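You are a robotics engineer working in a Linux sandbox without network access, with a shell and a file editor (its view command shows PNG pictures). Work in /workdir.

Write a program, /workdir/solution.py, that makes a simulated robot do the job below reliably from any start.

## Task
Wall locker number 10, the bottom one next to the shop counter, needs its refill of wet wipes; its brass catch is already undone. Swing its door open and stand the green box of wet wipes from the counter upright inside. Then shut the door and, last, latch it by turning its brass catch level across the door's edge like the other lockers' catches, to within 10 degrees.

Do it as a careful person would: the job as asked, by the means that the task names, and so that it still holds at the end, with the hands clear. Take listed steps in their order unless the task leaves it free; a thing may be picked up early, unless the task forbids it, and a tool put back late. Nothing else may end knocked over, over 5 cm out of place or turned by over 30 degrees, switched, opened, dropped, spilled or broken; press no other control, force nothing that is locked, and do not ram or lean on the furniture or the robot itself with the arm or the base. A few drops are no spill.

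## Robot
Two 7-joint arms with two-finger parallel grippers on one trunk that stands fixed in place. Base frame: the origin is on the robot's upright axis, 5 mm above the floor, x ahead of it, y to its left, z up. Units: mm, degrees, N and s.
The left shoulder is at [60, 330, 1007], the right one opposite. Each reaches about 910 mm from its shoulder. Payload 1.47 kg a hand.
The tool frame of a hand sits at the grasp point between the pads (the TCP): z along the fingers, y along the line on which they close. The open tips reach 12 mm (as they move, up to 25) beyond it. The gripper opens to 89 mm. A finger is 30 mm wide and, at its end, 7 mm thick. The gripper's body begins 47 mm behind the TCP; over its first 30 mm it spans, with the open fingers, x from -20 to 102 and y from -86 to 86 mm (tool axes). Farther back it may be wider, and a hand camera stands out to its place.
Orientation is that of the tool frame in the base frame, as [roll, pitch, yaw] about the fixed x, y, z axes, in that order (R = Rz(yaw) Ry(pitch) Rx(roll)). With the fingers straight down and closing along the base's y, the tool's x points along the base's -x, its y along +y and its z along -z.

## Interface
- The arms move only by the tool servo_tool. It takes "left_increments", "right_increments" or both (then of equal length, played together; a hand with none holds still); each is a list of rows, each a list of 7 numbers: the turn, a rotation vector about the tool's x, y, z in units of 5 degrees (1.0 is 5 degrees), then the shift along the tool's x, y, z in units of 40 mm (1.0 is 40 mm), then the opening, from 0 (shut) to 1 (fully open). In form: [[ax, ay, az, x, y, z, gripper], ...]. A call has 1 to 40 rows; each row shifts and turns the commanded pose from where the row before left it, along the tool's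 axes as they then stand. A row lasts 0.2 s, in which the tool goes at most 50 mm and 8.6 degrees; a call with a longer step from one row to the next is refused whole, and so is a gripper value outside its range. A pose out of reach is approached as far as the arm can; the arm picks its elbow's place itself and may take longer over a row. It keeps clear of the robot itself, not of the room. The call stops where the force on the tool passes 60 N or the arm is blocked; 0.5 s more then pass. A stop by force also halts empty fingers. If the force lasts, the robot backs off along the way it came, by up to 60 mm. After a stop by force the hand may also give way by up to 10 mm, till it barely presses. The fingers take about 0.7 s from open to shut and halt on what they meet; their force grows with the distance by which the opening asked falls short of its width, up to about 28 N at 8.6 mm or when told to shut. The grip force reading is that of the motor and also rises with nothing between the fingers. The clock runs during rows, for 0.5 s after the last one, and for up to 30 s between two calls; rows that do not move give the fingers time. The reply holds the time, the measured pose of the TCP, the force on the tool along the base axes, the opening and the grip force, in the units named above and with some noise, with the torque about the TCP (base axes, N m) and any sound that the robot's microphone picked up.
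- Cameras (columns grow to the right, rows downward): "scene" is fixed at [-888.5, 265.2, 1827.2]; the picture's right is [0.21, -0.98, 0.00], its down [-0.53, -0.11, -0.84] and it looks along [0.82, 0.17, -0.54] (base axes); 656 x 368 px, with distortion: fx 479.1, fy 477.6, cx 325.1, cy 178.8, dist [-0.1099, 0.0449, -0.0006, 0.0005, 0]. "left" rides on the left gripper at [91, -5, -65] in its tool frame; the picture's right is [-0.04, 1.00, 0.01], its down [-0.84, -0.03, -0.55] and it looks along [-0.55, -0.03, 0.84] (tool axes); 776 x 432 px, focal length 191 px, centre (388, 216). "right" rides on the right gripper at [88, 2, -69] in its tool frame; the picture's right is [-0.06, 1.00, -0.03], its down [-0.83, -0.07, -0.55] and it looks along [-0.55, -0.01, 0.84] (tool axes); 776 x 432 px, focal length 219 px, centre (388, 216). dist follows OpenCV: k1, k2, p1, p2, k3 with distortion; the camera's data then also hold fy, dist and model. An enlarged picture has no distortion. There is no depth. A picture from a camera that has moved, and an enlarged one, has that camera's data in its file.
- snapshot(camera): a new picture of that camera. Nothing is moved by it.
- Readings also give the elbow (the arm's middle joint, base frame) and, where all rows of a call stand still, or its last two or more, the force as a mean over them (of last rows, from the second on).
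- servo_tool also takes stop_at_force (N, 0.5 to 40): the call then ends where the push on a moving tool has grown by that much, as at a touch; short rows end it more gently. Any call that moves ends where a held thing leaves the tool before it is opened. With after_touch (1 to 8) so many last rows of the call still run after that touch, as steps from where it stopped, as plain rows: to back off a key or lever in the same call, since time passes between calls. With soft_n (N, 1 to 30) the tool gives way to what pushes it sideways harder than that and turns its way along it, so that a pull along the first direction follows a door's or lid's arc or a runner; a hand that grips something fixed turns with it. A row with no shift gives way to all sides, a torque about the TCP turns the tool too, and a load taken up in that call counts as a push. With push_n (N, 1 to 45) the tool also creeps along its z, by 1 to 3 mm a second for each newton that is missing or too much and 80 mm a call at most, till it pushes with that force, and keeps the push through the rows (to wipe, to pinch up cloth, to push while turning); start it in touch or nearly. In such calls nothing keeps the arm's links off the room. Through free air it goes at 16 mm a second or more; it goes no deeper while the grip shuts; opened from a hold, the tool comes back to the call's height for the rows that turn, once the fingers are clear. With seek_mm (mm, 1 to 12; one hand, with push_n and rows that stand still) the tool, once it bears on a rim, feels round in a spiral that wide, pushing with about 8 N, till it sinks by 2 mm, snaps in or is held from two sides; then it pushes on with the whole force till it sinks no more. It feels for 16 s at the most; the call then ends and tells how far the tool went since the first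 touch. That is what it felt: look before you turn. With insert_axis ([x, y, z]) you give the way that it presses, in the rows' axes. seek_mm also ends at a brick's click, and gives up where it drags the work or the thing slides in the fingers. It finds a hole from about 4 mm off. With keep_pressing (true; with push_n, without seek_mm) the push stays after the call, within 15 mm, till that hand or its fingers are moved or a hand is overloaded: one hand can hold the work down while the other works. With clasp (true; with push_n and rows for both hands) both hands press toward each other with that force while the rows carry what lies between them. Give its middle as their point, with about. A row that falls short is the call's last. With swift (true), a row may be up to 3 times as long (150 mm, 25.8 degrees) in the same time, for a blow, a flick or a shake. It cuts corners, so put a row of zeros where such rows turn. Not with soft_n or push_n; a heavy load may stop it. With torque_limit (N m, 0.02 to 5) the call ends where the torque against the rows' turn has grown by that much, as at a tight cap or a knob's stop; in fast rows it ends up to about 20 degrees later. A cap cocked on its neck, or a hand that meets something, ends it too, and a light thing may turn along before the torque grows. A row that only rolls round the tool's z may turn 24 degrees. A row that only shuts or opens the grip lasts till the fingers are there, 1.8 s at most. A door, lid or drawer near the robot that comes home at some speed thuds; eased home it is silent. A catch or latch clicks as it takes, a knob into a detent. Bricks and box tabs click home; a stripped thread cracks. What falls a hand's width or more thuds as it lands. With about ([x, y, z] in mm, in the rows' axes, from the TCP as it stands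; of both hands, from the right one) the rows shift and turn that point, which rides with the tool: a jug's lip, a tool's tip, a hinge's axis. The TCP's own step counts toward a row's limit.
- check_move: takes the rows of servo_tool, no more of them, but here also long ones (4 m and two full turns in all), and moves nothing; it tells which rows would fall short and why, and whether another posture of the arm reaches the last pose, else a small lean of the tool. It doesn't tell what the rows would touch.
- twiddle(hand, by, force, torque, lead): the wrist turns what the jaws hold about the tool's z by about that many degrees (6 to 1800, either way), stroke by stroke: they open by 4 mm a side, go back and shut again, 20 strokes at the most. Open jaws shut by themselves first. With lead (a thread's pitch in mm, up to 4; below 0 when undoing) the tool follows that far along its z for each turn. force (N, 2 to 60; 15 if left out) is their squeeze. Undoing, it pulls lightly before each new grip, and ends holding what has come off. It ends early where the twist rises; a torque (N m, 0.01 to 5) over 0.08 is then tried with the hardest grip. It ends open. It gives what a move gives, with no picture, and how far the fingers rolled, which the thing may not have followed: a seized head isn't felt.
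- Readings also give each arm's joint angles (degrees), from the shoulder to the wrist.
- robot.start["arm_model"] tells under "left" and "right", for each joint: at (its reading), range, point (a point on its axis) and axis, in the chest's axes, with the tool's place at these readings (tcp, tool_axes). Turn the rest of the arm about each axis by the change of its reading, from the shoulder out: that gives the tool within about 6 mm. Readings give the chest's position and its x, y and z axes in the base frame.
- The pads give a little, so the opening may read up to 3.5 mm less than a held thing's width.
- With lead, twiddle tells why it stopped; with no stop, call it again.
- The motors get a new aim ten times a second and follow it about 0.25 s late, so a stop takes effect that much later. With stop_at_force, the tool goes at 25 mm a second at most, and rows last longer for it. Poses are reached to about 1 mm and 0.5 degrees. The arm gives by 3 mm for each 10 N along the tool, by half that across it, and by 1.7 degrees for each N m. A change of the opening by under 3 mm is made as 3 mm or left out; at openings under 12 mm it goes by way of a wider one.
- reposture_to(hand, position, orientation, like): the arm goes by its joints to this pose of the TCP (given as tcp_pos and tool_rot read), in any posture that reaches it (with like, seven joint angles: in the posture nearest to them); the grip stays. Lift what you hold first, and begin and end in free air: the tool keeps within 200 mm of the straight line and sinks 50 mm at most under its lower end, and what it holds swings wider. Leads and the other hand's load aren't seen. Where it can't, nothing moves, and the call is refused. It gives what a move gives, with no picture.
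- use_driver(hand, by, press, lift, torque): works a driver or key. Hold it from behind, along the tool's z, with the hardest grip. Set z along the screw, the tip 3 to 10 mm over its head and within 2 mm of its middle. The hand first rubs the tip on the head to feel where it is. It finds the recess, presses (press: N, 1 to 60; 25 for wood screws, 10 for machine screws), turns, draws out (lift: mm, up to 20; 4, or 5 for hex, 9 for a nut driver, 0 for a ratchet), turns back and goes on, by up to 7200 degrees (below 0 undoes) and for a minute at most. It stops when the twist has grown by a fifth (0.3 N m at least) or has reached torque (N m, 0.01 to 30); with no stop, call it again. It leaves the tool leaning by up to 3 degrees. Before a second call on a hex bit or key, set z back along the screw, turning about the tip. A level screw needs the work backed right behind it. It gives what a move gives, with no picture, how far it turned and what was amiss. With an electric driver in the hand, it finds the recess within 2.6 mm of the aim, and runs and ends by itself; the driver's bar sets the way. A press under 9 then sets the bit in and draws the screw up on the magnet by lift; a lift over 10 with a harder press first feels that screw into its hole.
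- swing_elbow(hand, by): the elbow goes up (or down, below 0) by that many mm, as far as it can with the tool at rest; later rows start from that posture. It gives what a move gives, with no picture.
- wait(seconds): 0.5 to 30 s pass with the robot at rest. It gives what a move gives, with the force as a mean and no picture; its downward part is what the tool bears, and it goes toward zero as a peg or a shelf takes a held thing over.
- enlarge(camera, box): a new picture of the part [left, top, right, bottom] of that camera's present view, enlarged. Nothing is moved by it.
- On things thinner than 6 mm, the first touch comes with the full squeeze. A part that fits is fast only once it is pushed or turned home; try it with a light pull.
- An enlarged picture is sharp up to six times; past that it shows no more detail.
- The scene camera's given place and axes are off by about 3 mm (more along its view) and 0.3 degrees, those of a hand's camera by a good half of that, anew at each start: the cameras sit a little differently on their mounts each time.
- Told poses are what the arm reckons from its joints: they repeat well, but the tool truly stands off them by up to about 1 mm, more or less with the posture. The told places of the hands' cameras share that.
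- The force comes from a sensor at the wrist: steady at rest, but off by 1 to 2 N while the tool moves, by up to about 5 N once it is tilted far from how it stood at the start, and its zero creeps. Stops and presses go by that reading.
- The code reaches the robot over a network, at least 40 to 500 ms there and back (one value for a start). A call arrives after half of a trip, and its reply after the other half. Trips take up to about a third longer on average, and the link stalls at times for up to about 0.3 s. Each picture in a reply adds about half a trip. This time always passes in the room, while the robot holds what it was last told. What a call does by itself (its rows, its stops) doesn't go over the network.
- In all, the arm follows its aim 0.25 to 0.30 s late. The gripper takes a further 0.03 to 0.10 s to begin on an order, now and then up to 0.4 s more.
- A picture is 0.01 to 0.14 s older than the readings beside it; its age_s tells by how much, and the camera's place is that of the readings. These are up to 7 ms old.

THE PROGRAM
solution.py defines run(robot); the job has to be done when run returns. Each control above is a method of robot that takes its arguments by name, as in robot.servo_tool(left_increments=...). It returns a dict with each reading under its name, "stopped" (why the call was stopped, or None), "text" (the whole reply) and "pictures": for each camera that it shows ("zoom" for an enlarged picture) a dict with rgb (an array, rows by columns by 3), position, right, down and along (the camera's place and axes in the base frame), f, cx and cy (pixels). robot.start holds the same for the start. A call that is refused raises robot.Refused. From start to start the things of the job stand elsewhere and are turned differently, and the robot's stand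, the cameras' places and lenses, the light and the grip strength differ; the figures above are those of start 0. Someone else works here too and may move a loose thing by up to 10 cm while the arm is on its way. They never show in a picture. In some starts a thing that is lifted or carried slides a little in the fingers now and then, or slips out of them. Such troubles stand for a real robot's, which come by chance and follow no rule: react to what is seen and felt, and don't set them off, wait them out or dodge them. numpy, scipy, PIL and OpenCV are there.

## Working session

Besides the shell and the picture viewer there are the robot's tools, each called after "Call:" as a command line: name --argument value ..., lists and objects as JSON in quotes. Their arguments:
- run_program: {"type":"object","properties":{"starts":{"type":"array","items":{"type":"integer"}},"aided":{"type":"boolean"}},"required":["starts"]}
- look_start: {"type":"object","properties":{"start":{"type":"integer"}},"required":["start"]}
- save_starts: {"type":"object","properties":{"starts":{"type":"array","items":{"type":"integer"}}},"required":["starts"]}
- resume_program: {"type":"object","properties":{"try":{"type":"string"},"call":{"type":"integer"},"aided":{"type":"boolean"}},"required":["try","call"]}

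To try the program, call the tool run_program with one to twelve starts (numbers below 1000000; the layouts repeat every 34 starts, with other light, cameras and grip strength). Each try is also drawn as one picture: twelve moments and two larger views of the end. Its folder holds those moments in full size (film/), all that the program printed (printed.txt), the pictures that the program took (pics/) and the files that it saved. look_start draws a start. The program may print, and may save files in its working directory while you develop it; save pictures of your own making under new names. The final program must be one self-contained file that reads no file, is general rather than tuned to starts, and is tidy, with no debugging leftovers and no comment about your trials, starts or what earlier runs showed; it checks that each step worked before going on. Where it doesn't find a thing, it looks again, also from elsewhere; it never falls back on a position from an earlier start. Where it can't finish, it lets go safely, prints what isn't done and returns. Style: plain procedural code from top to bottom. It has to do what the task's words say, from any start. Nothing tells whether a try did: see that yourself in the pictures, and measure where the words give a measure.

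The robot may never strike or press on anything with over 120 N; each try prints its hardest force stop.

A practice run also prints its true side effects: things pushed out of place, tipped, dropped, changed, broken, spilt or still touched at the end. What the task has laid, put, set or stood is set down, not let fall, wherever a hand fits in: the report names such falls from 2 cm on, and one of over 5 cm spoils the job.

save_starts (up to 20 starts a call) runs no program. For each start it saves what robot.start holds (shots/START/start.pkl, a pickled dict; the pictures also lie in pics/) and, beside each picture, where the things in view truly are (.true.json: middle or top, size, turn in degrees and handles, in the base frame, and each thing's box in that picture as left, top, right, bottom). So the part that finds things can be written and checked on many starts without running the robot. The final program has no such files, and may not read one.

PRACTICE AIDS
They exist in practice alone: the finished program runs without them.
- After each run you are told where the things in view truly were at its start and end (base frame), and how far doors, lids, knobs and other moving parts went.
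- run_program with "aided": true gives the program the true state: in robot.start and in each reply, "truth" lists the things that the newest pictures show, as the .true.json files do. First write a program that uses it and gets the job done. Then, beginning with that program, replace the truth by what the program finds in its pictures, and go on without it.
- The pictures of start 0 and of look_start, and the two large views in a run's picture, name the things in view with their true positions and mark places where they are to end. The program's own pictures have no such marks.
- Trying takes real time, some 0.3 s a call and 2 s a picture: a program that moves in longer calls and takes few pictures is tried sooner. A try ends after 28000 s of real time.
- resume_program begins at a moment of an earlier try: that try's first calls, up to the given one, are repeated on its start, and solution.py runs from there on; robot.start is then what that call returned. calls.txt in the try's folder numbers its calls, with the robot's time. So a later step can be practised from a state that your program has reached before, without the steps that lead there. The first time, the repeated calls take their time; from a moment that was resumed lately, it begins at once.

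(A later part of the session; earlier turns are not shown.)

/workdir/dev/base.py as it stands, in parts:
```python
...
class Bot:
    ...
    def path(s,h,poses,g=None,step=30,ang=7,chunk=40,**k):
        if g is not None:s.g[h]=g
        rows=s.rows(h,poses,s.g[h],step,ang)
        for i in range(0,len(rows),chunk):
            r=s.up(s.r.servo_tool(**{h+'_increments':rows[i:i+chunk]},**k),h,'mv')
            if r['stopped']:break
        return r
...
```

Call:
run_program --starts '[240,243,246,249,252,255,258,261,264,267,270,275]' --aided false

```text
start 240: the program ran to its end; ended at 260 s after 173 calls; force stops 0; side effects: none; picture: runs/032_start240/film.png
truly, at the start (base frame, mm): locker ten door middle [706.0, 312.0, 1144.0], turned to 0.0 degrees (shut 0.0, open 88.0); wet wipes box middle [631.0, 664.0, 937.0], turned 172.0 degrees; locker ten catch middle [688.0, 168.0, 1173.0], turned to 90.0 degrees (shut 0.0, open 90.0); locker eight door middle [698.0, 22.0, 1384.0], turned to 0.0 degrees (shut 0.0, open 88.0); locker eleven door middle [698.0, 22.0, 1144.0], turned to 0.0 degrees (shut 0.0, open 88.0); locker eleven catch middle [680.0, -113.0, 1164.0], turned to -0.0 degrees (shut 0.0, open 90.0); locker eight catch middle [680.0, -113.0, 1404.0], turned to -0.0 degrees (shut 0.0, open 90.0); locker seven catch middle [688.0, 177.0, 1404.0], turned to -0.0 degrees (shut 0.0, open 90.0)
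truly, at the end (base frame, mm): locker ten door middle [706.0, 312.0, 1144.0], turned to -0.0 degrees (shut 0.0, open 88.0); locker ten catch middle [688.0, 177.0, 1164.0], turned to -0.0 degrees (shut 0.0, open 90.0); locker seven catch middle [688.0, 177.0, 1404.0], turned to -0.0 degrees (shut 0.0, open 90.0); locker seven door middle [706.0, 312.0, 1384.0], turned to 0.0 degrees (shut 0.0, open 88.0); locker eleven door middle [698.0, 22.0, 1144.0], turned to 0.0 degrees (shut 0.0, open 88.0); locker eight door middle [698.0, 22.0, 1384.0], turned to 0.0 degrees (shut 0.0, open 88.0); locker eleven catch middle [680.0, -113.0, 1164.0], turned to -0.0 degrees (shut 0.0, open 90.0); locker eight catch middle [680.0, -113.0, 1404.0], turned to -0.0 degrees (shut 0.0, open 90.0); locker twelve door middle [690.0, -268.0, 1144.0], turned to 0.0 degrees (shut 0.0, open 88.0); locker nine door middle [690.0, -268.0, 1384.0], turned to 0.0 degrees (shut 0.0, open 88.0); locker twelve catch middle [672.0, -403.0, 1164.0], turned to -0.0 degrees (shut 0.0, open 90.0); locker four door middle [706.0, 312.0, 1624.0], turned to 0.0 degrees (shut 0.0, open 88.0); strawberry cologne bottle middle [385.0, -574.0, 1283.0], turned -168.0 degrees; coconut cologne bottle middle [317.0, -573.0, 1283.0], turned -179.0 degrees; locker five door middle [698.0, 22.0, 1624.0], turned to 0.0 degrees (shut 0.0, open 88.0); strawberry cologne bottle middle [453.0, -576.0, 1283.0], turned -168.0 degrees
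truly, parts that move: locker ten door turns from 0 (shut) to 88 (open) degrees: 0 at the start, 0 to 84.8 on the way, -0 at the end; locker ten catch turns from 0 (shut) to 90 (open) degrees: 90 at the start, -0 to 90 on the way, -0 at the end; locker eight door turns from 0 (shut) to 88 (open) degrees: 0 at the start, 0 to 0 on the way, 0 at the end; locker eleven door turns from 0 (shut) to 88 (open) degrees: 0 at the start, 0 to 0 on the way, 0 at the end; locker eleven catch turns from 0 (shut) to 90 (open) degrees: -0 at the start, -0 to -0 on the way, -0 at the end; locker eight catch turns from 0 (shut) to 90 (open) degrees: -0 at the start, -0 to -0 on the way, -0 at the end; locker seven catch turns from 0 (shut) to 90 (open) degrees: -0 at the start, -0 to -0 on the way, -0 at the end; locker seven door turns from 0 (shut) to 88 (open) degrees: 0 at the start, 0 to 0 on the way, 0 at the end
Done: locker 10 is filled and latched

start 243: the program ran to its end; ended at 236 s after 119 calls; force stops 0; side effects: none; picture: runs/032_start243/film.png
truly, at the start (base frame, mm): locker ten door middle [683.0, -234.0, 1153.0], turned to 0.0 degrees (shut 0.0, open 88.0); wet wipes box middle [840.0, 92.0, 945.0], turned -127.0 degrees; locker ten catch middle [568.0, -321.0, 1181.0], turned to 90.0 degrees (shut 0.0, open 90.0); locker eight door middle [470.0, -431.0, 1393.0], turned to 0.0 degrees (shut 0.0, open 88.0); locker eleven door middle [470.0, -431.0, 1153.0], turned to 0.0 degrees (shut 0.0, open 88.0); locker eleven catch middle [361.0, -512.0, 1172.0], turned to -0.0 degrees (shut 0.0, open 90.0); locker eight catch middle [361.0, -512.0, 1412.0], turned to -0.0 degrees (shut 0.0, open 90.0); locker seven catch middle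 [574.0, -315.0, 1412.0], turned to -0.0 degrees (shut 0.0, open 90.0); locker nine door middle [257.0, -627.0, 1393.0], turned to 0.0 degrees (shut 0.0, open 88.0); locker twelve door middle [257.0, -627.0, 1153.0], turned to 0.0 degrees (shut 0.0, open 88.0); locker seven door middle [683.0, -234.0, 1393.0], turned to 0.0 degrees (shut 0.0, open 88.0); locker five door middle [470.0, -431.0, 1633.0], turned to 0.0 degrees (shut 0.0, open 88.0)
truly, at the end (base frame, mm): locker ten door middle [683.0, -234.0, 1153.0], turned to 0.0 degrees (shut 0.0, open 88.0); locker ten catch middle [574.0, -315.0, 1172.0], turned to 0.0 degrees (shut 0.0, open 90.0); locker nine door middle [257.0, -627.0, 1393.0], turned to 0.0 degrees (shut 0.0, open 88.0); locker twelve door middle [257.0, -627.0, 1153.0], turned to 0.0 degrees (shut 0.0, open 88.0); locker eight catch middle [361.0, -512.0, 1412.0], turned to -0.0 degrees (shut 0.0, open 90.0); locker nine catch middle [148.0, -709.0, 1412.0], turned to -0.0 degrees (shut 0.0, open 90.0); locker eleven catch middle [361.0, -512.0, 1172.0], turned to -0.0 degrees (shut 0.0, open 90.0); locker twelve catch middle [148.0, -709.0, 1172.0], turned to -0.0 degrees (shut 0.0, open 90.0); locker eleven door middle [470.0, -431.0, 1153.0], turned to 0.0 degrees (shut 0.0, open 88.0); locker seven catch middle [574.0, -315.0, 1412.0], turned to -0.0 degrees (shut 0.0, open 90.0); locker eight door middle [470.0, -431.0, 1393.0], turned to 0.0 degrees (shut 0.0, open 88.0); talc cologne bottle middle [-35.0, -774.0, 1291.0], turned 148.0 degrees; locker seven door middle [683.0, -234.0, 1393.0], turned to 0.0 degrees (shut 0.0, open 88.0); strawberry cologne bottle middle [-128.0, -673.0, 1291.0], turned 146.0 degrees; talc cologne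 bottle middle [8.0, -825.0, 1291.0], turned 124.0 degrees; strawberry cologne bottle middle [-175.0, -622.0, 1291.0], turned 147.0 degrees
truly, parts that move: locker ten door turns from 0 (shut) to 88 (open) degrees: 0 at the start, 0 to 85.4 on the way, 0 at the end; locker ten catch turns from 0 (shut) to 90 (open) degrees: 90 at the start, -0 to 90 on the way, 0 at the end; locker eight door turns from 0 (shut) to 88 (open) degrees: 0 at the start, 0 to 0 on the way, 0 at the end; locker eleven door turns from 0 (shut) to 88 (open) degrees: 0 at the start, 0 to 0 on the way, 0 at the end; locker eleven catch turns from 0 (shut) to 90 (open) degrees: -0 at the start, -0 to -0 on the way, -0 at the end; locker eight catch turns from 0 (shut) to 90 (open) degrees: -0 at the start, -0 to -0 on the way, -0 at the end; locker seven catch turns from 0 (shut) to 90 (open) degrees: -0 at the start, -0 to -0 on the way, -0 at the end; locker nine door turns from 0 (shut) to 88 (open) degrees: 0 at the start, 0 to 0 on the way, 0 at the end
Done: locker 10 is filled and latched

start 246: the program ran to its end; ended at 341 s after 182 calls; force stops 0; side effects: none; picture: runs/032_start246/film.png
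truly, at the start (base frame, mm): locker ten door middle [390.0, -639.0, 1153.0], turned to 0.0 degrees (shut 0.0, open 88.0); wet wipes box middle [738.0, -500.0, 946.0], turned -95.0 degrees; locker ten catch middle [246.0, -631.0, 1182.0], turned to 90.0 degrees (shut 0.0, open 90.0); locker seven catch middle [255.0, -630.0, 1413.0], turned to -0.0 degrees (shut 0.0, open 90.0); locker seven door middle [390.0, -639.0, 1393.0], turned to 0.0 degrees (shut 0.0, open 88.0); locker eight door middle [101.0, -650.0, 1393.0], turned to 0.0 degrees (shut 0.0, open 88.0); locker eleven door middle [101.0, -650.0, 1153.0], turned to 0.0 degrees (shut 0.0, open 88.0)
truly, at the end (base frame, mm): locker ten door middle [390.0, -639.0, 1153.0], turned to -0.0 degrees (shut 0.0, open 88.0); locker ten catch middle [255.0, -630.0, 1173.0], turned to -0.0 degrees (shut 0.0, open 90.0); locker eleven door middle [101.0, -650.0, 1153.0], turned to 0.0 degrees (shut 0.0, open 88.0); locker seven catch middle [255.0, -630.0, 1413.0], turned to -0.0 degrees (shut 0.0, open 90.0); locker seven door middle [390.0, -639.0, 1393.0], turned to 0.0 degrees (shut 0.0, open 88.0); locker eight door middle [101.0, -650.0, 1393.0], turned to 0.0 degrees (shut 0.0, open 88.0)
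truly, parts that move: locker ten door turns from 0 (shut) to 88 (open) degrees: 0 at the start, 0 to 84.8 on the way, -0 at the end; locker ten catch turns from 0 (shut) to 90 (open) degrees: 90 at the start, -0 to 90 on the way, -0 at the end; locker seven catch turns from 0 (shut) to 90 (open) degrees: -0 at the start, -0 to -0 on the way, -0 at the end; locker seven door turns from 0 (shut) to 88 (open) degrees: 0 at the start, 0 to 0 on the way, 0 at the end; locker eight door turns from 0 (shut) to 88 (open) degrees: 0 at the start, 0 to 0 on the way, 0 at the end; locker eleven door turns from 0 (shut) to 88 (open) degrees: 0 at the start, 0 to 0 on the way, 0 at the end; locker eight catch turns from 0 (shut) to 90 (open) degrees: -0 at the start, -0 to -0 on the way, -0 at the end; card reader cancel key slides from 0 (shut) to 2 (open) mm: -0 at the start, -0 to -0 on the way, -0 at the end
Done: locker 10 is filled and latched

start 249: the program ran to its end; ended at 267 s after 159 calls; force stops 0; side effects: none; picture: runs/032_start249/film.png
truly, at the start (base frame, mm): locker ten door middle [668.0, -243.0, 1147.0], turned to 0.0 degrees (shut 0.0, open 88.0); wet wipes box middle [801.0, 73.0, 940.0], turned 173.0 degrees; locker ten catch middle [554.0, -334.0, 1176.0], turned to 90.0 degrees (shut 0.0, open 90.0); locker eight door middle [459.0, -445.0, 1387.0], turned to 0.0 degrees (shut 0.0, open 88.0); locker seven catch middle [561.0, -327.0, 1407.0], turned to -0.0 degrees (shut 0.0, open 90.0); locker eight catch middle [352.0, -529.0, 1407.0], turned to -0.0 degrees (shut 0.0, open 90.0); locker eleven door middle [459.0, -445.0, 1147.0], turned to 0.0 degrees (shut 0.0, open 88.0); locker eleven catch middle [352.0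, -529.0, 1167.0], turned to -0.0 degrees (shut 0.0, open 90.0); locker seven door middle [668.0, -243.0, 1387.0], turned to 0.0 degrees (shut 0.0, open 88.0); locker five door middle [459.0, -445.0, 1627.0], turned to 0.0 degrees (shut 0.0, open 88.0)
truly, at the end (base frame, mm): locker ten door middle [668.0, -243.0, 1147.0], turned to 0.0 degrees (shut 0.0, open 88.0); locker ten catch middle [561.0, -327.0, 1167.0], turned to -0.0 degrees (shut 0.0, open 90.0); locker seven catch middle [561.0, -327.0, 1407.0], turned to -0.0 degrees (shut 0.0, open 90.0); locker seven door middle [668.0, -243.0, 1387.0], turned to 0.0 degrees (shut 0.0, open 88.0); locker eleven door middle [459.0, -445.0, 1147.0], turned to 0.0 degrees (shut 0.0, open 88.0); locker eight door middle [459.0, -445.0, 1387.0], turned to 0.0 degrees (shut 0.0, open 88.0); locker eleven catch middle [352.0, -529.0, 1167.0], turned to -0.0 degrees (shut 0.0, open 90.0); locker eight catch middle [352.0, -529.0, 1407.0], turned to -0.0 degrees (shut 0.0, open 90.0); locker four door middle [668.0, -243.0, 1627.0], turned to 0.0 degrees (shut 0.0, open 88.0); locker five door middle [459.0, -445.0, 1627.0], turned to 0.0 degrees (shut 0.0, open 88.0)
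truly, parts that move: locker ten door turns from 0 (shut) to 88 (open) degrees: 0 at the start, 0 to 84.4 on the way, 0 at the end; locker ten catch turns from 0 (shut) to 90 (open) degrees: 90 at the start, -0 to 90 on the way, -0 at the end; locker eight door turns from 0 (shut) to 88 (open) degrees: 0 at the start, 0 to 0 on the way, 0 at the end; locker seven catch turns from 0 (shut) to 90 (open) degrees: -0 at the start, -0 to -0 on the way, -0 at the end; locker eight catch turns from 0 (shut) to 90 (open) degrees: -0 at the start, -0 to -0 on the way, -0 at the end; locker eleven door turns from 0 (shut) to 88 (open) degrees: 0 at the start, 0 to 0 on the way, 0 at the end; locker eleven catch turns from 0 (shut) to 90 (open) degrees: -0 at the start, -0 to -0 on the way, -0 at the end; locker seven door turns from 0 (shut) to 88 (open) degrees: 0 at the start, 0 to 0 on the way, 0 at the end
Done: locker 10 is filled and latched

start 252: the program ran to its end; ended at 220 s after 119 calls; force stops 0; side effects: none; picture: runs/032_start252/film.png
truly, at the start (base frame, mm): locker ten door middle [633.0, -212.0, 1150.0], turned to 0.0 degrees (shut 0.0, open 88.0); wet wipes box middle [683.0, 178.0, 943.0], turned -123.0 degrees; locker ten catch middle [526.0, -309.0, 1178.0], turned to 90.0 degrees (shut 0.0, open 90.0); locker eight door middle [439.0, -427.0, 1390.0], turned to 0.0 degrees (shut 0.0, open 88.0); locker eleven door middle [439.0, -427.0, 1150.0], turned to 0.0 degrees (shut 0.0, open 88.0); locker seven catch middle [532.0, -303.0, 1409.0], turned to -0.0 degrees (shut 0.0, open 90.0); locker eleven catch middle [338.0, -518.0, 1169.0], turned to -0.0 degrees (shut 0.0, open 90.0); locker eight catch middle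 [338.0, -518.0, 1409.0], turned to -0.0 degrees (shut 0.0, open 90.0); locker seven door middle [633.0, -212.0, 1390.0], turned to 0.0 degrees (shut 0.0, open 88.0); locker nine door middle [245.0, -643.0, 1390.0], turned to 0.0 degrees (shut 0.0, open 88.0); locker five door middle [439.0, -427.0, 1630.0], turned to 0.0 degrees (shut 0.0, open 88.0); locker twelve door middle [245.0, -643.0, 1150.0], turned to 0.0 degrees (shut 0.0, open 88.0)
truly, at the end (base frame, mm): locker ten door middle [633.0, -212.0, 1150.0], turned to 0.0 degrees (shut 0.0, open 88.0); locker ten catch middle [532.0, -303.0, 1169.0], turned to -0.0 degrees (shut 0.0, open 90.0); locker nine door middle [245.0, -643.0, 1390.0], turned to 0.0 degrees (shut 0.0, open 88.0); locker eight catch middle [338.0, -518.0, 1409.0], turned to -0.0 degrees (shut 0.0, open 90.0); locker twelve door middle [245.0, -643.0, 1150.0], turned to 0.0 degrees (shut 0.0, open 88.0); locker seven catch middle [532.0, -303.0, 1409.0], turned to -0.0 degrees (shut 0.0, open 90.0); locker eleven catch middle [338.0, -518.0, 1169.0], turned to -0.0 degrees (shut 0.0, open 90.0); locker seven door middle [633.0, -212.0, 1390.0], turned to 0.0 degrees (shut 0.0, open 88.0); locker twelve catch middle [143.0, -734.0, 1169.0], turned to -0.0 degrees (shut 0.0, open 90.0); locker eleven door middle [439.0, -427.0, 1150.0], turned to 0.0 degrees (shut 0.0, open 88.0); locker eight door middle [439.0, -427.0, 1390.0], turned to 0.0 degrees (shut 0.0, open 88.0); strawberry cologne bottle middle [-83.0, -770.0, 1288.0], turned 144.0 degrees; talc cologne bottle middle [-33.0, -816.0, 1288.0], turned 154.0 degrees; locker six door middle [245.0, -643.0, 1630.0], turned to 0.0 degrees (shut 0.0, open 88.0); strawberry cologne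 bottle middle [-135.0, -724.0, 1288.0], turned 151.0 degrees; talc cologne bottle middle [14.0, -862.0, 1288.0], turned 129.0 degrees
truly, parts that move: locker ten door turns from 0 (shut) to 88 (open) degrees: 0 at the start, 0 to 84.9 on the way, 0 at the end; locker ten catch turns from 0 (shut) to 90 (open) degrees: 90 at the start, -0 to 90 on the way, -0 at the end; locker eight door turns from 0 (shut) to 88 (open) degrees: 0 at the start, 0 to 0 on the way, 0 at the end; locker eleven door turns from 0 (shut) to 88 (open) degrees: 0 at the start, 0 to 0 on the way, 0 at the end; locker seven catch turns from 0 (shut) to 90 (open) degrees: -0 at the start, -0 to -0 on the way, -0 at the end; locker eleven catch turns from 0 (shut) to 90 (open) degrees: -0 at the start, -0 to -0 on the way, -0 at the end; locker eight catch turns from 0 (shut) to 90 (open) degrees: -0 at the start, -0 to -0 on the way, -0 at the end; locker seven door turns from 0 (shut) to 88 (open) degrees: 0 at the start, 0 to 0 on the way, 0 at the end
Done: locker 10 is filled and latched

start 255: the program ran to its end; ended at 253 s after 163 calls; force stops 0; side effects: none; picture: runs/032_start255/film.png
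truly, at the start (base frame, mm): locker ten door middle [683.0, 302.0, 1141.0], turned to 0.0 degrees (shut 0.0, open 88.0); wet wipes box middle [627.0, 645.0, 939.0], turned 69.0 degrees; locker ten catch middle [656.0, 160.0, 1170.0], turned to 90.0 degrees (shut 0.0, open 90.0); locker eight door middle [657.0, 13.0, 1381.0], turned to 0.0 degrees (shut 0.0, open 88.0); locker eleven catch middle [632.0, -120.0, 1161.0], turned to -0.0 degrees (shut 0.0, open 90.0); locker eleven door middle [657.0, 13.0, 1141.0], turned to 0.0 degrees (shut 0.0, open 88.0); locker eight catch middle [632.0, -120.0, 1401.0], turned to -0.0 degrees (shut 0.0, open 90.0); locker seven catch middle [657.0, 169.0, 1401.0], turned to -0.0 degrees (shut 0.0, open 90.0); locker seven door middle [683.0, 302.0, 1381.0], turned to 0.0 degrees (shut 0.0, open 88.0); locker nine door middle [632.0, -276.0, 1381.0], turned to 0.0 degrees (shut 0.0, open 88.0)
truly, at the end (base frame, mm): locker ten door middle [683.0, 302.0, 1141.0], turned to -0.0 degrees (shut 0.0, open 88.0); locker ten catch middle [657.0, 169.0, 1161.0], turned to 0.0 degrees (shut 0.0, open 90.0); locker seven catch middle [657.0, 169.0, 1401.0], turned to -0.0 degrees (shut 0.0, open 90.0); locker eleven catch middle [632.0, -120.0, 1161.0], turned to -0.0 degrees (shut 0.0, open 90.0); locker eleven door middle [657.0, 13.0, 1141.0], turned to 0.0 degrees (shut 0.0, open 88.0); locker seven door middle [683.0, 302.0, 1381.0], turned to 0.0 degrees (shut 0.0, open 88.0); locker eight catch middle [632.0, -120.0, 1401.0], turned to -0.0 degrees (shut 0.0, open 90.0); locker twelve door middle [632.0, -276.0, 1141.0], turned to 0.0 degrees (shut 0.0, open 88.0); locker nine door middle [632.0, -276.0, 1381.0], turned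 to 0.0 degrees (shut 0.0, open 88.0); locker eight door middle [657.0, 13.0, 1381.0], turned to 0.0 degrees (shut 0.0, open 88.0); locker twelve catch middle [606.0, -409.0, 1161.0], turned to -0.0 degrees (shut 0.0, open 90.0); locker nine catch middle [606.0, -409.0, 1401.0], turned to -0.0 degrees (shut 0.0, open 90.0); coconut cologne bottle middle [241.0, -557.0, 1280.0], turned 177.0 degrees; strawberry cologne bottle middle [447.0, -574.0, 1280.0], turned -179.0 degrees
truly, parts that move: locker ten door turns from 0 (shut) to 88 (open) degrees: 0 at the start, 0 to 84.7 on the way, -0 at the end; locker ten catch turns from 0 (shut) to 90 (open) degrees: 90 at the start, -0 to 90 on the way, 0 at the end; locker eight door turns from 0 (shut) to 88 (open) degrees: 0 at the start, 0 to 0 on the way, 0 at the end; locker eleven catch turns from 0 (shut) to 90 (open) degrees: -0 at the start, -0 to -0 on the way, -0 at the end; locker eleven door turns from 0 (shut) to 88 (open) degrees: 0 at the start, 0 to 0 on the way, 0 at the end; locker eight catch turns from 0 (shut) to 90 (open) degrees: -0 at the start, -0 to -0 on the way, -0 at the end; locker seven catch turns from 0 (shut) to 90 (open) degrees: -0 at the start, -0 to -0 on the way, -0 at the end; locker seven door turns from 0 (shut) to 88 (open) degrees: 0 at the start, 0 to 0 on the way, 0 at the end
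Done: locker 10 is filled and latched

start 258: the program ran to its end; ended at 279 s after 172 calls; force stops 0; side effects: none; picture: runs/032_start258/film.png
truly, at the start (base frame, mm): locker ten door middle [431.0, -600.0, 1146.0], turned to 0.0 degrees (shut 0.0, open 88.0); wet wipes box middle [752.0, -362.0, 944.0], turned -154.0 degrees; locker ten catch middle [286.0, -601.0, 1174.0], turned to 90.0 degrees (shut 0.0, open 90.0); locker seven catch middle [295.0, -600.0, 1405.0], turned to -0.0 degrees (shut 0.0, open 90.0); locker eight door middle [142.0, -629.0, 1386.0], turned to 0.0 degrees (shut 0.0, open 88.0); locker seven door middle [431.0, -600.0, 1386.0], turned to 0.0 degrees (shut 0.0, open 88.0); locker eleven door middle [142.0, -629.0, 1146.0], turned to 0.0 degrees (shut 0.0, open 88.0); locker eight catch middle [6.0, -629.0, 1405.0], turned to -0.0 degrees (shut 0.0, open 90.0)
truly, at the end (base frame, mm): locker ten door middle [431.0, -600.0, 1146.0], turned to -0.0 degrees (shut 0.0, open 88.0); locker ten catch middle [295.0, -600.0, 1165.0], turned to -0.0 degrees (shut 0.0, open 90.0); locker eleven door middle [142.0, -629.0, 1146.0], turned to 0.0 degrees (shut 0.0, open 88.0); locker seven catch middle [295.0, -600.0, 1405.0], turned to -0.0 degrees (shut 0.0, open 90.0); locker seven door middle [431.0, -600.0, 1386.0], turned to 0.0 degrees (shut 0.0, open 88.0); locker eleven catch middle [6.0, -629.0, 1165.0], turned to -0.0 degrees (shut 0.0, open 90.0); locker eight door middle [142.0, -629.0, 1386.0], turned to 0.0 degrees (shut 0.0, open 88.0)
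truly, parts that move: locker ten door turns from 0 (shut) to 88 (open) degrees: 0 at the start, 0 to 84.7 on the way, -0 at the end; locker ten catch turns from 0 (shut) to 90 (open) degrees: 90 at the start, -0 to 90 on the way, -0 at the end; locker seven catch turns from 0 (shut) to 90 (open) degrees: -0 at the start, -0 to -0 on the way, -0 at the end; locker eight door turns from 0 (shut) to 88 (open) degrees: 0 at the start, 0 to 0 on the way, 0 at the end; locker seven door turns from 0 (shut) to 88 (open) degrees: 0 at the start, 0 to 0 on the way, 0 at the end; locker eleven door turns from 0 (shut) to 88 (open) degrees: 0 at the start, 0 to 0 on the way, 0 at the end; locker eight catch turns from 0 (shut) to 90 (open) degrees: -0 at the start, -0 to -0 on the way, -0 at the end; locker eleven catch turns from 0 (shut) to 90 (open) degrees: -0 at the start, -0 to -0 on the way, -0 at the end
Done: locker 10 is filled and latched

start 261: the program ran to its end; ended at 343 s after 198 calls; force stops 0; side effects: none; picture: runs/032_start261/film.png
truly, at the start (base frame, mm): locker ten door middle [596.0, 409.0, 1140.0], turned to 0.0 degrees (shut 0.0, open 88.0); wet wipes box middle [356.0, 702.0, 934.0], turned -90.0 degrees; locker ten catch middle [594.0, 264.0, 1168.0], turned to 90.0 degrees (shut 0.0, open 90.0); locker eleven catch middle [619.0, -16.0, 1159.0], turned to -0.0 degrees (shut 0.0, open 90.0); locker eight door middle [621.0, 120.0, 1380.0], turned to 0.0 degrees (shut 0.0, open 88.0); locker eight catch middle [619.0, -16.0, 1399.0], turned to -0.0 degrees (shut 0.0, open 90.0); locker eleven door middle [621.0, 120.0, 1140.0], turned to 0.0 degrees (shut 0.0, open 88.0); locker seven catch middle [593.0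, 272.0, 1399.0], turned to -0.0 degrees (shut 0.0, open 90.0); locker seven door middle [596.0, 409.0, 1380.0], turned to 0.0 degrees (shut 0.0, open 88.0); locker nine door middle [647.0, -169.0, 1380.0], turned to 0.0 degrees (shut 0.0, open 88.0); locker twelve door middle [647.0, -169.0, 1140.0], turned to 0.0 degrees (shut 0.0, open 88.0)
truly, at the end (base frame, mm): locker ten door middle [596.0, 409.0, 1140.0], turned to 0.0 degrees (shut 0.0, open 88.0); locker ten catch middle [593.0, 272.0, 1159.0], turned to 0.0 degrees (shut 0.0, open 90.0); locker seven catch middle [593.0, 272.0, 1399.0], turned to -0.0 degrees (shut 0.0, open 90.0); locker eleven door middle [621.0, 120.0, 1140.0], turned to 0.0 degrees (shut 0.0, open 88.0); locker seven door middle [596.0, 409.0, 1380.0], turned to 0.0 degrees (shut 0.0, open 88.0); locker eight door middle [621.0, 120.0, 1380.0], turned to 0.0 degrees (shut 0.0, open 88.0); locker eleven catch middle [619.0, -16.0, 1159.0], turned to -0.0 degrees (shut 0.0, open 90.0)
truly, parts that move: locker ten door turns from 0 (shut) to 88 (open) degrees: 0 at the start, 0 to 84.1 on the way, 0 at the end; locker ten catch turns from 0 (shut) to 90 (open) degrees: 90 at the start, -0 to 90 on the way, 0 at the end; locker eleven catch turns from 0 (shut) to 90 (open) degrees: -0 at the start, -0 to -0 on the way, -0 at the end; locker eight door turns from 0 (shut) to 88 (open) degrees: 0 at the start, 0 to 0 on the way, 0 at the end; locker eight catch turns from 0 (shut) to 90 (open) degrees: -0 at the start, -0 to -0 on the way, -0 at the end; locker eleven door turns from 0 (shut) to 88 (open) degrees: 0 at the start, 0 to 0 on the way, 0 at the end; locker seven catch turns from 0 (shut) to 90 (open) degrees: -0 at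 the start, -0 to -0 on the way, -0 at the end; locker seven door turns from 0 (shut) to 88 (open) degrees: 0 at the start, 0 to 0 on the way, 0 at the end
Done: locker 10 is filled and latched

start 264: the program ran to its end; ended at 248 s after 140 calls; force stops 0; side effects: none; picture: runs/032_start264/film.png
truly, at the start (base frame, mm): locker ten door middle [715.0, -177.0, 1143.0], turned to 0.0 degrees (shut 0.0, open 88.0); wet wipes box middle [865.0, 83.0, 940.0], turned -29.0 degrees; locker ten catch middle [609.0, -276.0, 1172.0], turned to 90.0 degrees (shut 0.0, open 90.0); locker eight door middle [524.0, -395.0, 1383.0], turned to 0.0 degrees (shut 0.0, open 88.0); locker eleven door middle [524.0, -395.0, 1143.0], turned to 0.0 degrees (shut 0.0, open 88.0); locker eleven catch middle [424.0, -488.0, 1163.0], turned to -0.0 degrees (shut 0.0, open 90.0); locker seven catch middle [615.0, -270.0, 1403.0], turned to -0.0 degrees (shut 0.0, open 90.0); locker eight catch middle [424.0, -488.0, 1403.0], turned to -0.0 degrees (shut 0.0, open 90.0); locker seven door middle [715.0, -177.0, 1383.0], turned to 0.0 degrees (shut 0.0, open 88.0); locker nine door middle [332.0, -613.0, 1383.0], turned to 0.0 degrees (shut 0.0, open 88.0); locker twelve door middle [332.0, -613.0, 1143.0], turned to 0.0 degrees (shut 0.0, open 88.0); locker five door middle [524.0, -395.0, 1623.0], turned to 0.0 degrees (shut 0.0, open 88.0)
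truly, at the end (base frame, mm): locker ten door middle [715.0, -177.0, 1143.0], turned to 0.0 degrees (shut 0.0, open 88.0); locker ten catch middle [615.0, -270.0, 1163.0], turned to 0.0 degrees (shut 0.0, open 90.0); locker nine door middle [332.0, -613.0, 1383.0], turned to 0.0 degrees (shut 0.0, open 88.0); locker eight catch middle [424.0, -488.0, 1403.0], turned to -0.0 degrees (shut 0.0, open 90.0); locker twelve door middle [332.0, -613.0, 1143.0], turned to 0.0 degrees (shut 0.0, open 88.0); locker twelve catch middle [232.0, -705.0, 1163.0], turned to -0.0 degrees (shut 0.0, open 90.0); locker eleven catch middle [424.0, -488.0, 1163.0], turned to -0.0 degrees (shut 0.0, open 90.0); locker seven catch middle [615.0, -270.0, 1403.0], turned to -0.0 degrees (shut 0.0, open 90.0); locker eleven door middle [524.0, -395.0, 1143.0], turned to 0.0 degrees (shut 0.0, open 88.0); locker seven door middle [715.0, -177.0, 1383.0], turned to 0.0 degrees (shut 0.0, open 88.0); strawberry cologne bottle middle [6.0, -744.0, 1282.0], turned 145.0 degrees; talc cologne bottle middle [57.0, -790.0, 1282.0], turned 154.0 degrees; strawberry cologne bottle middle [-47.0, -698.0, 1282.0], turned 152.0 degrees; locker eight door middle [524.0, -395.0, 1383.0], turned to 0.0 degrees (shut 0.0, open 88.0); talc cologne bottle middle [105.0, -835.0, 1282.0], turned 130.0 degrees; strawberry cologne bottle middle [-98.0, -653.0, 1282.0], turned 153.0 degrees
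truly, parts that move: locker ten door turns from 0 (shut) to 88 (open) degrees: 0 at the start, 0 to 85.1 on the way, 0 at the end; locker ten catch turns from 0 (shut) to 90 (open) degrees: 90 at the start, -0 to 90 on the way, 0 at the end; locker eight door turns from 0 (shut) to 88 (open) degrees: 0 at the start, 0 to 0 on the way, 0 at the end; locker eleven door turns from 0 (shut) to 88 (open) degrees: 0 at the start, 0 to 0 on the way, 0 at the end; locker eleven catch turns from 0 (shut) to 90 (open) degrees: -0 at the start, -0 to -0 on the way, -0 at the end; locker seven catch turns from 0 (shut) to 90 (open) degrees: -0 at the start, -0 to -0 on the way, -0 at the end; locker eight catch turns from 0 (shut) to 90 (open) degrees: -0 at the start, -0 to -0 on the way, -0 at the end; locker seven door turns from 0 (shut) to 88 (open) degrees: 0 at the start, 0 to 0 on the way, 0 at the end
Done: locker 10 is filled and latched

start 267: the program ran to its end; ended at 311 s after 174 calls; force stops 0; side effects: none; picture: runs/032_start267/film.png
truly, at the start (base frame, mm): locker ten door middle [636.0, 317.0, 1156.0], turned to 0.0 degrees (shut 0.0, open 88.0); wet wipes box middle [507.0, 644.0, 947.0], turned 61.0 degrees; locker ten catch middle [626.0, 172.0, 1185.0], turned to 90.0 degrees (shut 0.0, open 90.0); locker eight door middle [644.0, 27.0, 1396.0], turned to 0.0 degrees (shut 0.0, open 88.0); locker eleven door middle [644.0, 27.0, 1156.0], turned to 0.0 degrees (shut 0.0, open 88.0); locker seven catch middle [626.0, 181.0, 1416.0], turned to -0.0 degrees (shut 0.0, open 90.0); locker eleven catch middle [634.0, -109.0, 1176.0], turned to -0.0 degrees (shut 0.0, open 90.0); locker eight catch middle [634.0, -109.0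, 1416.0], turned to -0.0 degrees (shut 0.0, open 90.0); locker seven door middle [636.0, 317.0, 1396.0], turned to 0.0 degrees (shut 0.0, open 88.0)
truly, at the end (base frame, mm): locker ten door middle [636.0, 317.0, 1156.0], turned to -0.0 degrees (shut 0.0, open 88.0); locker ten catch middle [626.0, 181.0, 1176.0], turned to 0.0 degrees (shut 0.0, open 90.0); locker seven catch middle [626.0, 181.0, 1416.0], turned to -0.0 degrees (shut 0.0, open 90.0); locker eleven catch middle [634.0, -109.0, 1176.0], turned to -0.0 degrees (shut 0.0, open 90.0); locker eleven door middle [644.0, 27.0, 1156.0], turned to 0.0 degrees (shut 0.0, open 88.0); locker seven door middle [636.0, 317.0, 1396.0], turned to 0.0 degrees (shut 0.0, open 88.0); locker eight catch middle [634.0, -109.0, 1416.0], turned to -0.0 degrees (shut 0.0, open 90.0); locker twelve door middle [652.0, -263.0, 1156.0], turned to 0.0 degrees (shut 0.0, open 88.0); locker eight door middle [644.0, 27.0, 1396.0], turned to 0.0 degrees (shut 0.0, open 88.0); locker nine door middle [652.0, -263.0, 1396.0], turned to 0.0 degrees (shut 0.0, open 88.0); locker twelve catch middle [642.0, -399.0, 1176.0], turned to -0.0 degrees (shut 0.0, open 90.0); locker nine catch middle [642.0, -399.0, 1416.0], turned to -0.0 degrees (shut 0.0, open 90.0); strawberry cologne bottle middle [364.0, -585.0, 1295.0], turned -164.0 degrees; strawberry cologne bottle middle [433.0, -584.0, 1295.0], turned -165.0 degrees
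truly, parts that move: locker ten door turns from 0 (shut) to 88 (open) degrees: 0 at the start, 0 to 83.6 on the way, -0 at the end; locker ten catch turns from 0 (shut) to 90 (open) degrees: 90 at the start, -0 to 90 on the way, 0 at the end; locker eight door turns from 0 (shut) to 88 (open) degrees: 0 at the start, 0 to 0 on the way, 0 at the end; locker eleven door turns from 0 (shut) to 88 (open) degrees: 0 at the start, 0 to 0 on the way, 0 at the end; locker seven catch turns from 0 (shut) to 90 (open) degrees: -0 at the start, -0 to -0 on the way, -0 at the end; locker eleven catch turns from 0 (shut) to 90 (open) degrees: -0 at the start, -0 to -0 on the way, -0 at the end; locker eight catch turns from 0 (shut) to 90 (open) degrees: -0 at the start, -0 to -0 on the way, -0 at the end; locker seven door turns from 0 (shut) to 88 (open) degrees: 0 at the start, 0 to 0 on the way, 0 at the end
Done: locker 10 is filled and latched

start 270: the program ran to its end; ended at 260 s after 153 calls; force stops 0; side effects: none; picture: runs/032_start270/film.png
truly, at the start (base frame, mm): locker ten door middle [561.0, -169.0, 1139.0], turned to 0.0 degrees (shut 0.0, open 88.0); wet wipes box middle [739.0, 129.0, 930.0], turned -43.0 degrees; locker ten catch middle [457.0, -270.0, 1167.0], turned to 90.0 degrees (shut 0.0, open 90.0); locker seven catch middle [463.0, -263.0, 1398.0], turned to -0.0 degrees (shut 0.0, open 90.0); locker eight door middle [374.0, -390.0, 1379.0], turned to 0.0 degrees (shut 0.0, open 88.0); locker eleven door middle [374.0, -390.0, 1139.0], turned to 0.0 degrees (shut 0.0, open 88.0); locker seven door middle [561.0, -169.0, 1379.0], turned to 0.0 degrees (shut 0.0, open 88.0); locker eleven catch middle [276.0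, -484.0, 1158.0], turned to -0.0 degrees (shut 0.0, open 90.0); locker eight catch middle [276.0, -484.0, 1398.0], turned to -0.0 degrees (shut 0.0, open 90.0); locker five door middle [374.0, -390.0, 1619.0], turned to 0.0 degrees (shut 0.0, open 88.0); locker nine door middle [187.0, -611.0, 1379.0], turned to 0.0 degrees (shut 0.0, open 88.0); locker twelve door middle [187.0, -611.0, 1139.0], turned to 0.0 degrees (shut 0.0, open 88.0); locker four door middle [561.0, -169.0, 1619.0], turned to 0.0 degrees (shut 0.0, open 88.0)
truly, at the end (base frame, mm): locker ten door middle [561.0, -169.0, 1139.0], turned to -0.0 degrees (shut 0.0, open 88.0); locker ten catch middle [463.0, -263.0, 1159.0], turned to 0.0 degrees (shut 0.0, open 90.0); locker eight door middle [374.0, -390.0, 1379.0], turned to 0.0 degrees (shut 0.0, open 88.0); locker eight catch middle [276.0, -484.0, 1398.0], turned to -0.0 degrees (shut 0.0, open 90.0); locker eleven door middle [374.0, -390.0, 1139.0], turned to 0.0 degrees (shut 0.0, open 88.0); locker seven catch middle [463.0, -263.0, 1398.0], turned to -0.0 degrees (shut 0.0, open 90.0); locker eleven catch middle [276.0, -484.0, 1158.0], turned to -0.0 degrees (shut 0.0, open 90.0); locker seven door middle [561.0, -169.0, 1379.0], turned to 0.0 degrees (shut 0.0, open 88.0); locker nine door middle [187.0, -611.0, 1379.0], turned to 0.0 degrees (shut 0.0, open 88.0); locker five door middle [374.0, -390.0, 1619.0], turned to 0.0 degrees (shut 0.0, open 88.0); locker twelve door middle [187.0, -611.0, 1139.0], turned to 0.0 degrees (shut 0.0, open 88.0); locker five catch middle [276.0, -484.0, 1638.0], turned to -0.0 degrees (shut 0.0, open 90.0); locker four catch middle [463.0, -263.0, 1638.0], turned to -0.0 degrees (shut 0.0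, open 90.0)
truly, parts that move: locker ten door turns from 0 (shut) to 88 (open) degrees: 0 at the start, 0 to 84.2 on the way, -0 at the end; locker ten catch turns from 0 (shut) to 90 (open) degrees: 90 at the start, -0 to 90 on the way, 0 at the end; locker seven catch turns from 0 (shut) to 90 (open) degrees: -0 at the start, -0 to -0 on the way, -0 at the end; locker eight door turns from 0 (shut) to 88 (open) degrees: 0 at the start, 0 to 0 on the way, 0 at the end; locker eleven door turns from 0 (shut) to 88 (open) degrees: 0 at the start, 0 to 0 on the way, 0 at the end; locker seven door turns from 0 (shut) to 88 (open) degrees: 0 at the start, 0 to 0 on the way, 0 at the end; locker eleven catch turns from 0 (shut) to 90 (open) degrees: -0 at the start, -0 to -0 on the way, -0 at the end; locker eight catch turns from 0 (shut) to 90 (open) degrees: -0 at the start, -0 to -0 on the way, -0 at the end
Done: locker 10 is filled and latched

start 275: the program ran to its end; ended at 275 s after 177 calls; force stops 0; side effects: none; picture: runs/032_start275/film.png
truly, at the start (base frame, mm): locker ten door middle [628.0, 354.0, 1145.0], turned to 0.0 degrees (shut 0.0, open 88.0); wet wipes box middle [497.0, 645.0, 941.0], turned 13.0 degrees; locker ten catch middle [629.0, 209.0, 1173.0], turned to 90.0 degrees (shut 0.0, open 90.0); locker eight door middle [659.0, 66.0, 1385.0], turned to 0.0 degrees (shut 0.0, open 88.0); locker eleven door middle [659.0, 66.0, 1145.0], turned to 0.0 degrees (shut 0.0, open 88.0); locker eleven catch middle [659.0, -70.0, 1164.0], turned to -0.0 degrees (shut 0.0, open 90.0); locker eight catch middle [659.0, -70.0, 1404.0], turned to -0.0 degrees (shut 0.0, open 90.0); locker seven catch middle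 [629.0, 218.0, 1404.0], turned to -0.0 degrees (shut 0.0, open 90.0); locker seven door middle [628.0, 354.0, 1385.0], turned to 0.0 degrees (shut 0.0, open 88.0)
truly, at the end (base frame, mm): locker ten door middle [628.0, 354.0, 1145.0], turned to -0.0 degrees (shut 0.0, open 88.0); locker ten catch middle [629.0, 218.0, 1164.0], turned to 0.0 degrees (shut 0.0, open 90.0); locker seven catch middle [629.0, 218.0, 1404.0], turned to -0.0 degrees (shut 0.0, open 90.0); locker eleven door middle [659.0, 66.0, 1145.0], turned to 0.0 degrees (shut 0.0, open 88.0); locker seven door middle [628.0, 354.0, 1385.0], turned to 0.0 degrees (shut 0.0, open 88.0); locker eleven catch middle [659.0, -70.0, 1164.0], turned to -0.0 degrees (shut 0.0, open 90.0); locker eight door middle [659.0, 66.0, 1385.0], turned to 0.0 degrees (shut 0.0, open 88.0); locker eight catch middle [659.0, -70.0, 1404.0], turned to -0.0 degrees (shut 0.0, open 90.0); locker twelve door middle [690.0, -222.0, 1145.0], turned to 0.0 degrees (shut 0.0, open 88.0); locker nine door middle [690.0, -222.0, 1385.0], turned to 0.0 degrees (shut 0.0, open 88.0); locker twelve catch middle [690.0, -358.0, 1164.0], turned to -0.0 degrees (shut 0.0, open 90.0); locker nine catch middle [690.0, -358.0, 1404.0], turned to -0.0 degrees (shut 0.0, open 90.0); strawberry cologne bottle middle [428.0, -566.0, 1283.0], turned -160.0 degrees; coconut cologne bottle middle [360.0, -574.0, 1283.0], turned -171.0 degrees; strawberry cologne bottle middle [496.0, -559.0, 1283.0], turned -161.0 degrees; coconut cologne bottle middle [293.0, -582.0, 1283.0], turned -157.0 degrees
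truly, parts that move: locker ten door turns from 0 (shut) to 88 (open) degrees: 0 at the start, 0 to 84.1 on the way, -0 at the end; locker ten catch turns from 0 (shut) to 90 (open) degrees: 90 at the start, -0 to 90 on the way, 0 at the end; locker eight door turns from 0 (shut) to 88 (open) degrees: 0 at the start, 0 to 0 on the way, 0 at the end; locker eleven door turns from 0 (shut) to 88 (open) degrees: 0 at the start, 0 to 0 on the way, 0 at the end; locker eleven catch turns from 0 (shut) to 90 (open) degrees: -0 at the start, -0 to -0 on the way, -0 at the end; locker eight catch turns from 0 (shut) to 90 (open) degrees: -0 at the start, -0 to -0 on the way, -0 at the end; locker seven catch turns from 0 (shut) to 90 (open) degrees: -0 at the start, -0 to -0 on the way, -0 at the end; locker seven door turns from 0 (shut) to 88 (open) degrees: 0 at the start, 0 to 0 on the way, 0 at the end
Done: locker 10 is filled and latched
```

```bash
cd /workdir; ls runs/032_start240 runs/032_start240/pics | head -80; sed -n 1,200p runs/032_start240/calls.txt | cut -c1-140 | grep -n -i -E "snapshot|enlarge"
```

```text
runs/032_start240:
calls.txt
film
film.png
pics
printed.txt
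solution.py

runs/032_start240/pics:
000_left.json
000_left.png
000_right.json
000_right.png
000_scene.json
000_scene.png
010_right.json
010_right.png
011_zoom.json
011_zoom.png
012_scene.json
012_scene.png
013_zoom.json
013_zoom.png
021_left.json
021_left.png
024_scene.json
024_scene.png
025_zoom.json
025_zoom.png
030_left.json
030_left.png
032_left.json
032_left.png
048_left.json
048_left.png
063_left.json
063_left.png
064_right.json
064_right.png
067_left.json
067_left.png
068_right.json
068_right.png
090_left.json
090_left.png
091_zoom.json
091_zoom.png
101_left.json
101_left.png
102_right.json
102_right.png
103_right.json
103_right.png
118_left.json
118_left.png
119_right.json
119_right.png
122_left.json
122_left.png
123_right.json
123_right.png
139_left.json
139_left.png
147_left.json
147_left.png
150_left.json
150_left.png
156_left.json
156_left.png
166_left.json
166_left.png
175_left.json
175_left.png
176_zoom.json
176_zoom.png
184_left.json
184_left.png
185_zoom.json
185_zoom.png
197_left.json
8:8 14.7 s snapshot
9:9 15.2 s enlarge
10:10 15.5 s snapshot
11:11 15.6 s enlarge
18:18 25.7 s snapshot
20:20 27.2 s snapshot
21:21 27.4 s enlarge
25:25 33.3 s snapshot
27:27 35.4 s snapshot
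40:40 52.4 s snapshot
52:52 70.0 s snapshot
53:53 70.1 s snapshot
55:55 74.2 s snapshot
56:56 74.3 s snapshot
74:74 99.5 s snapshot
75:75 100.0 s enlarge
82:82 119.0 s snapshot
83:83 119.7 s snapshot
84:84 120.1 s snapshot
97:97 139.7 s snapshot
98:98 140.1 s snapshot
100:100 143.8 s snapshot
101:101 144.1 s snapshot
115:115 161.3 s snapshot
122:122 172.5 s snapshot
124:124 181.6 s snapshot
129:129 191.2 s snapshot
138:138 205.5 s snapshot
146:146 225.7 s snapshot
147:147 226.2 s enlarge
154:154 235.4 s snapshot
155:155 235.9 s enlarge
166:166 252.5 s snapshot
167:167 253.0 s enlarge
172:172 259.1 s snapshot
173:173 259.6 s enlarge
```

View /workdir/runs/032_start261/film.png

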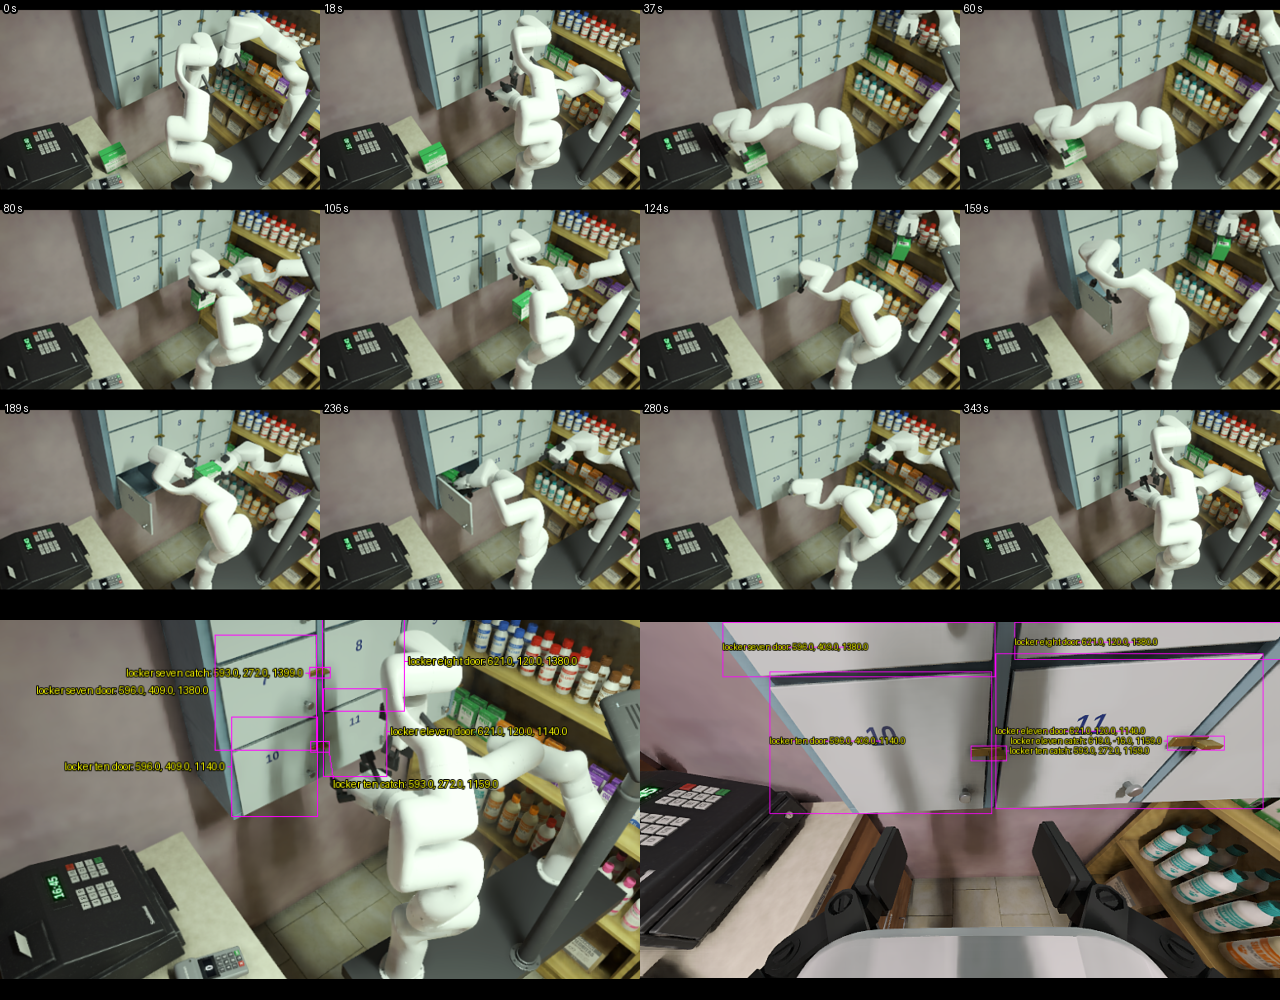

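```bash
cd /workdir && cat > dev/mont.py <<'EOF'
import sys, glob, json, os
import numpy as np, cv2
prefix = sys.argv[1]
tiles=[]
for d in sorted(glob.glob(f"runs/{prefix}_start*")):
    best=None
    for f in sorted(glob.glob(d+"/pics/*_left.png")+glob.glob(d+"/pics/*_right.png")):
        im=cv2.imread(f).astype(float)
        b,g,r=im[...,0],im[...,1],im[...,2]
        m=((g-np.maximum(r,b))/(g+60)>0.15)[40:330,250:526]
        if m.sum()>1500: best=f
    im=cv2.imread(best)
    im=cv2.resize(im[:, 120:656],(402,324))
    im=np.clip(255*(im/255.)**0.75,0,255).astype(np.uint8)
    cv2.putText(im,d.split('start')[1]+" "+os.path.basename(best),(4,16),0,0.55,(0,255,255),2)
    tiles.append(im)
while len(tiles)%4: tiles.append(np.zeros_like(tiles[0]))
cv2.imwrite(f"dev/mont_{prefix}.png",np.vstack([np.hstack(tiles[i:i+4]) for i in range(0,len(tiles),4)]))
EOF
python dev/mont.py 032
```

```text
(no output)
```

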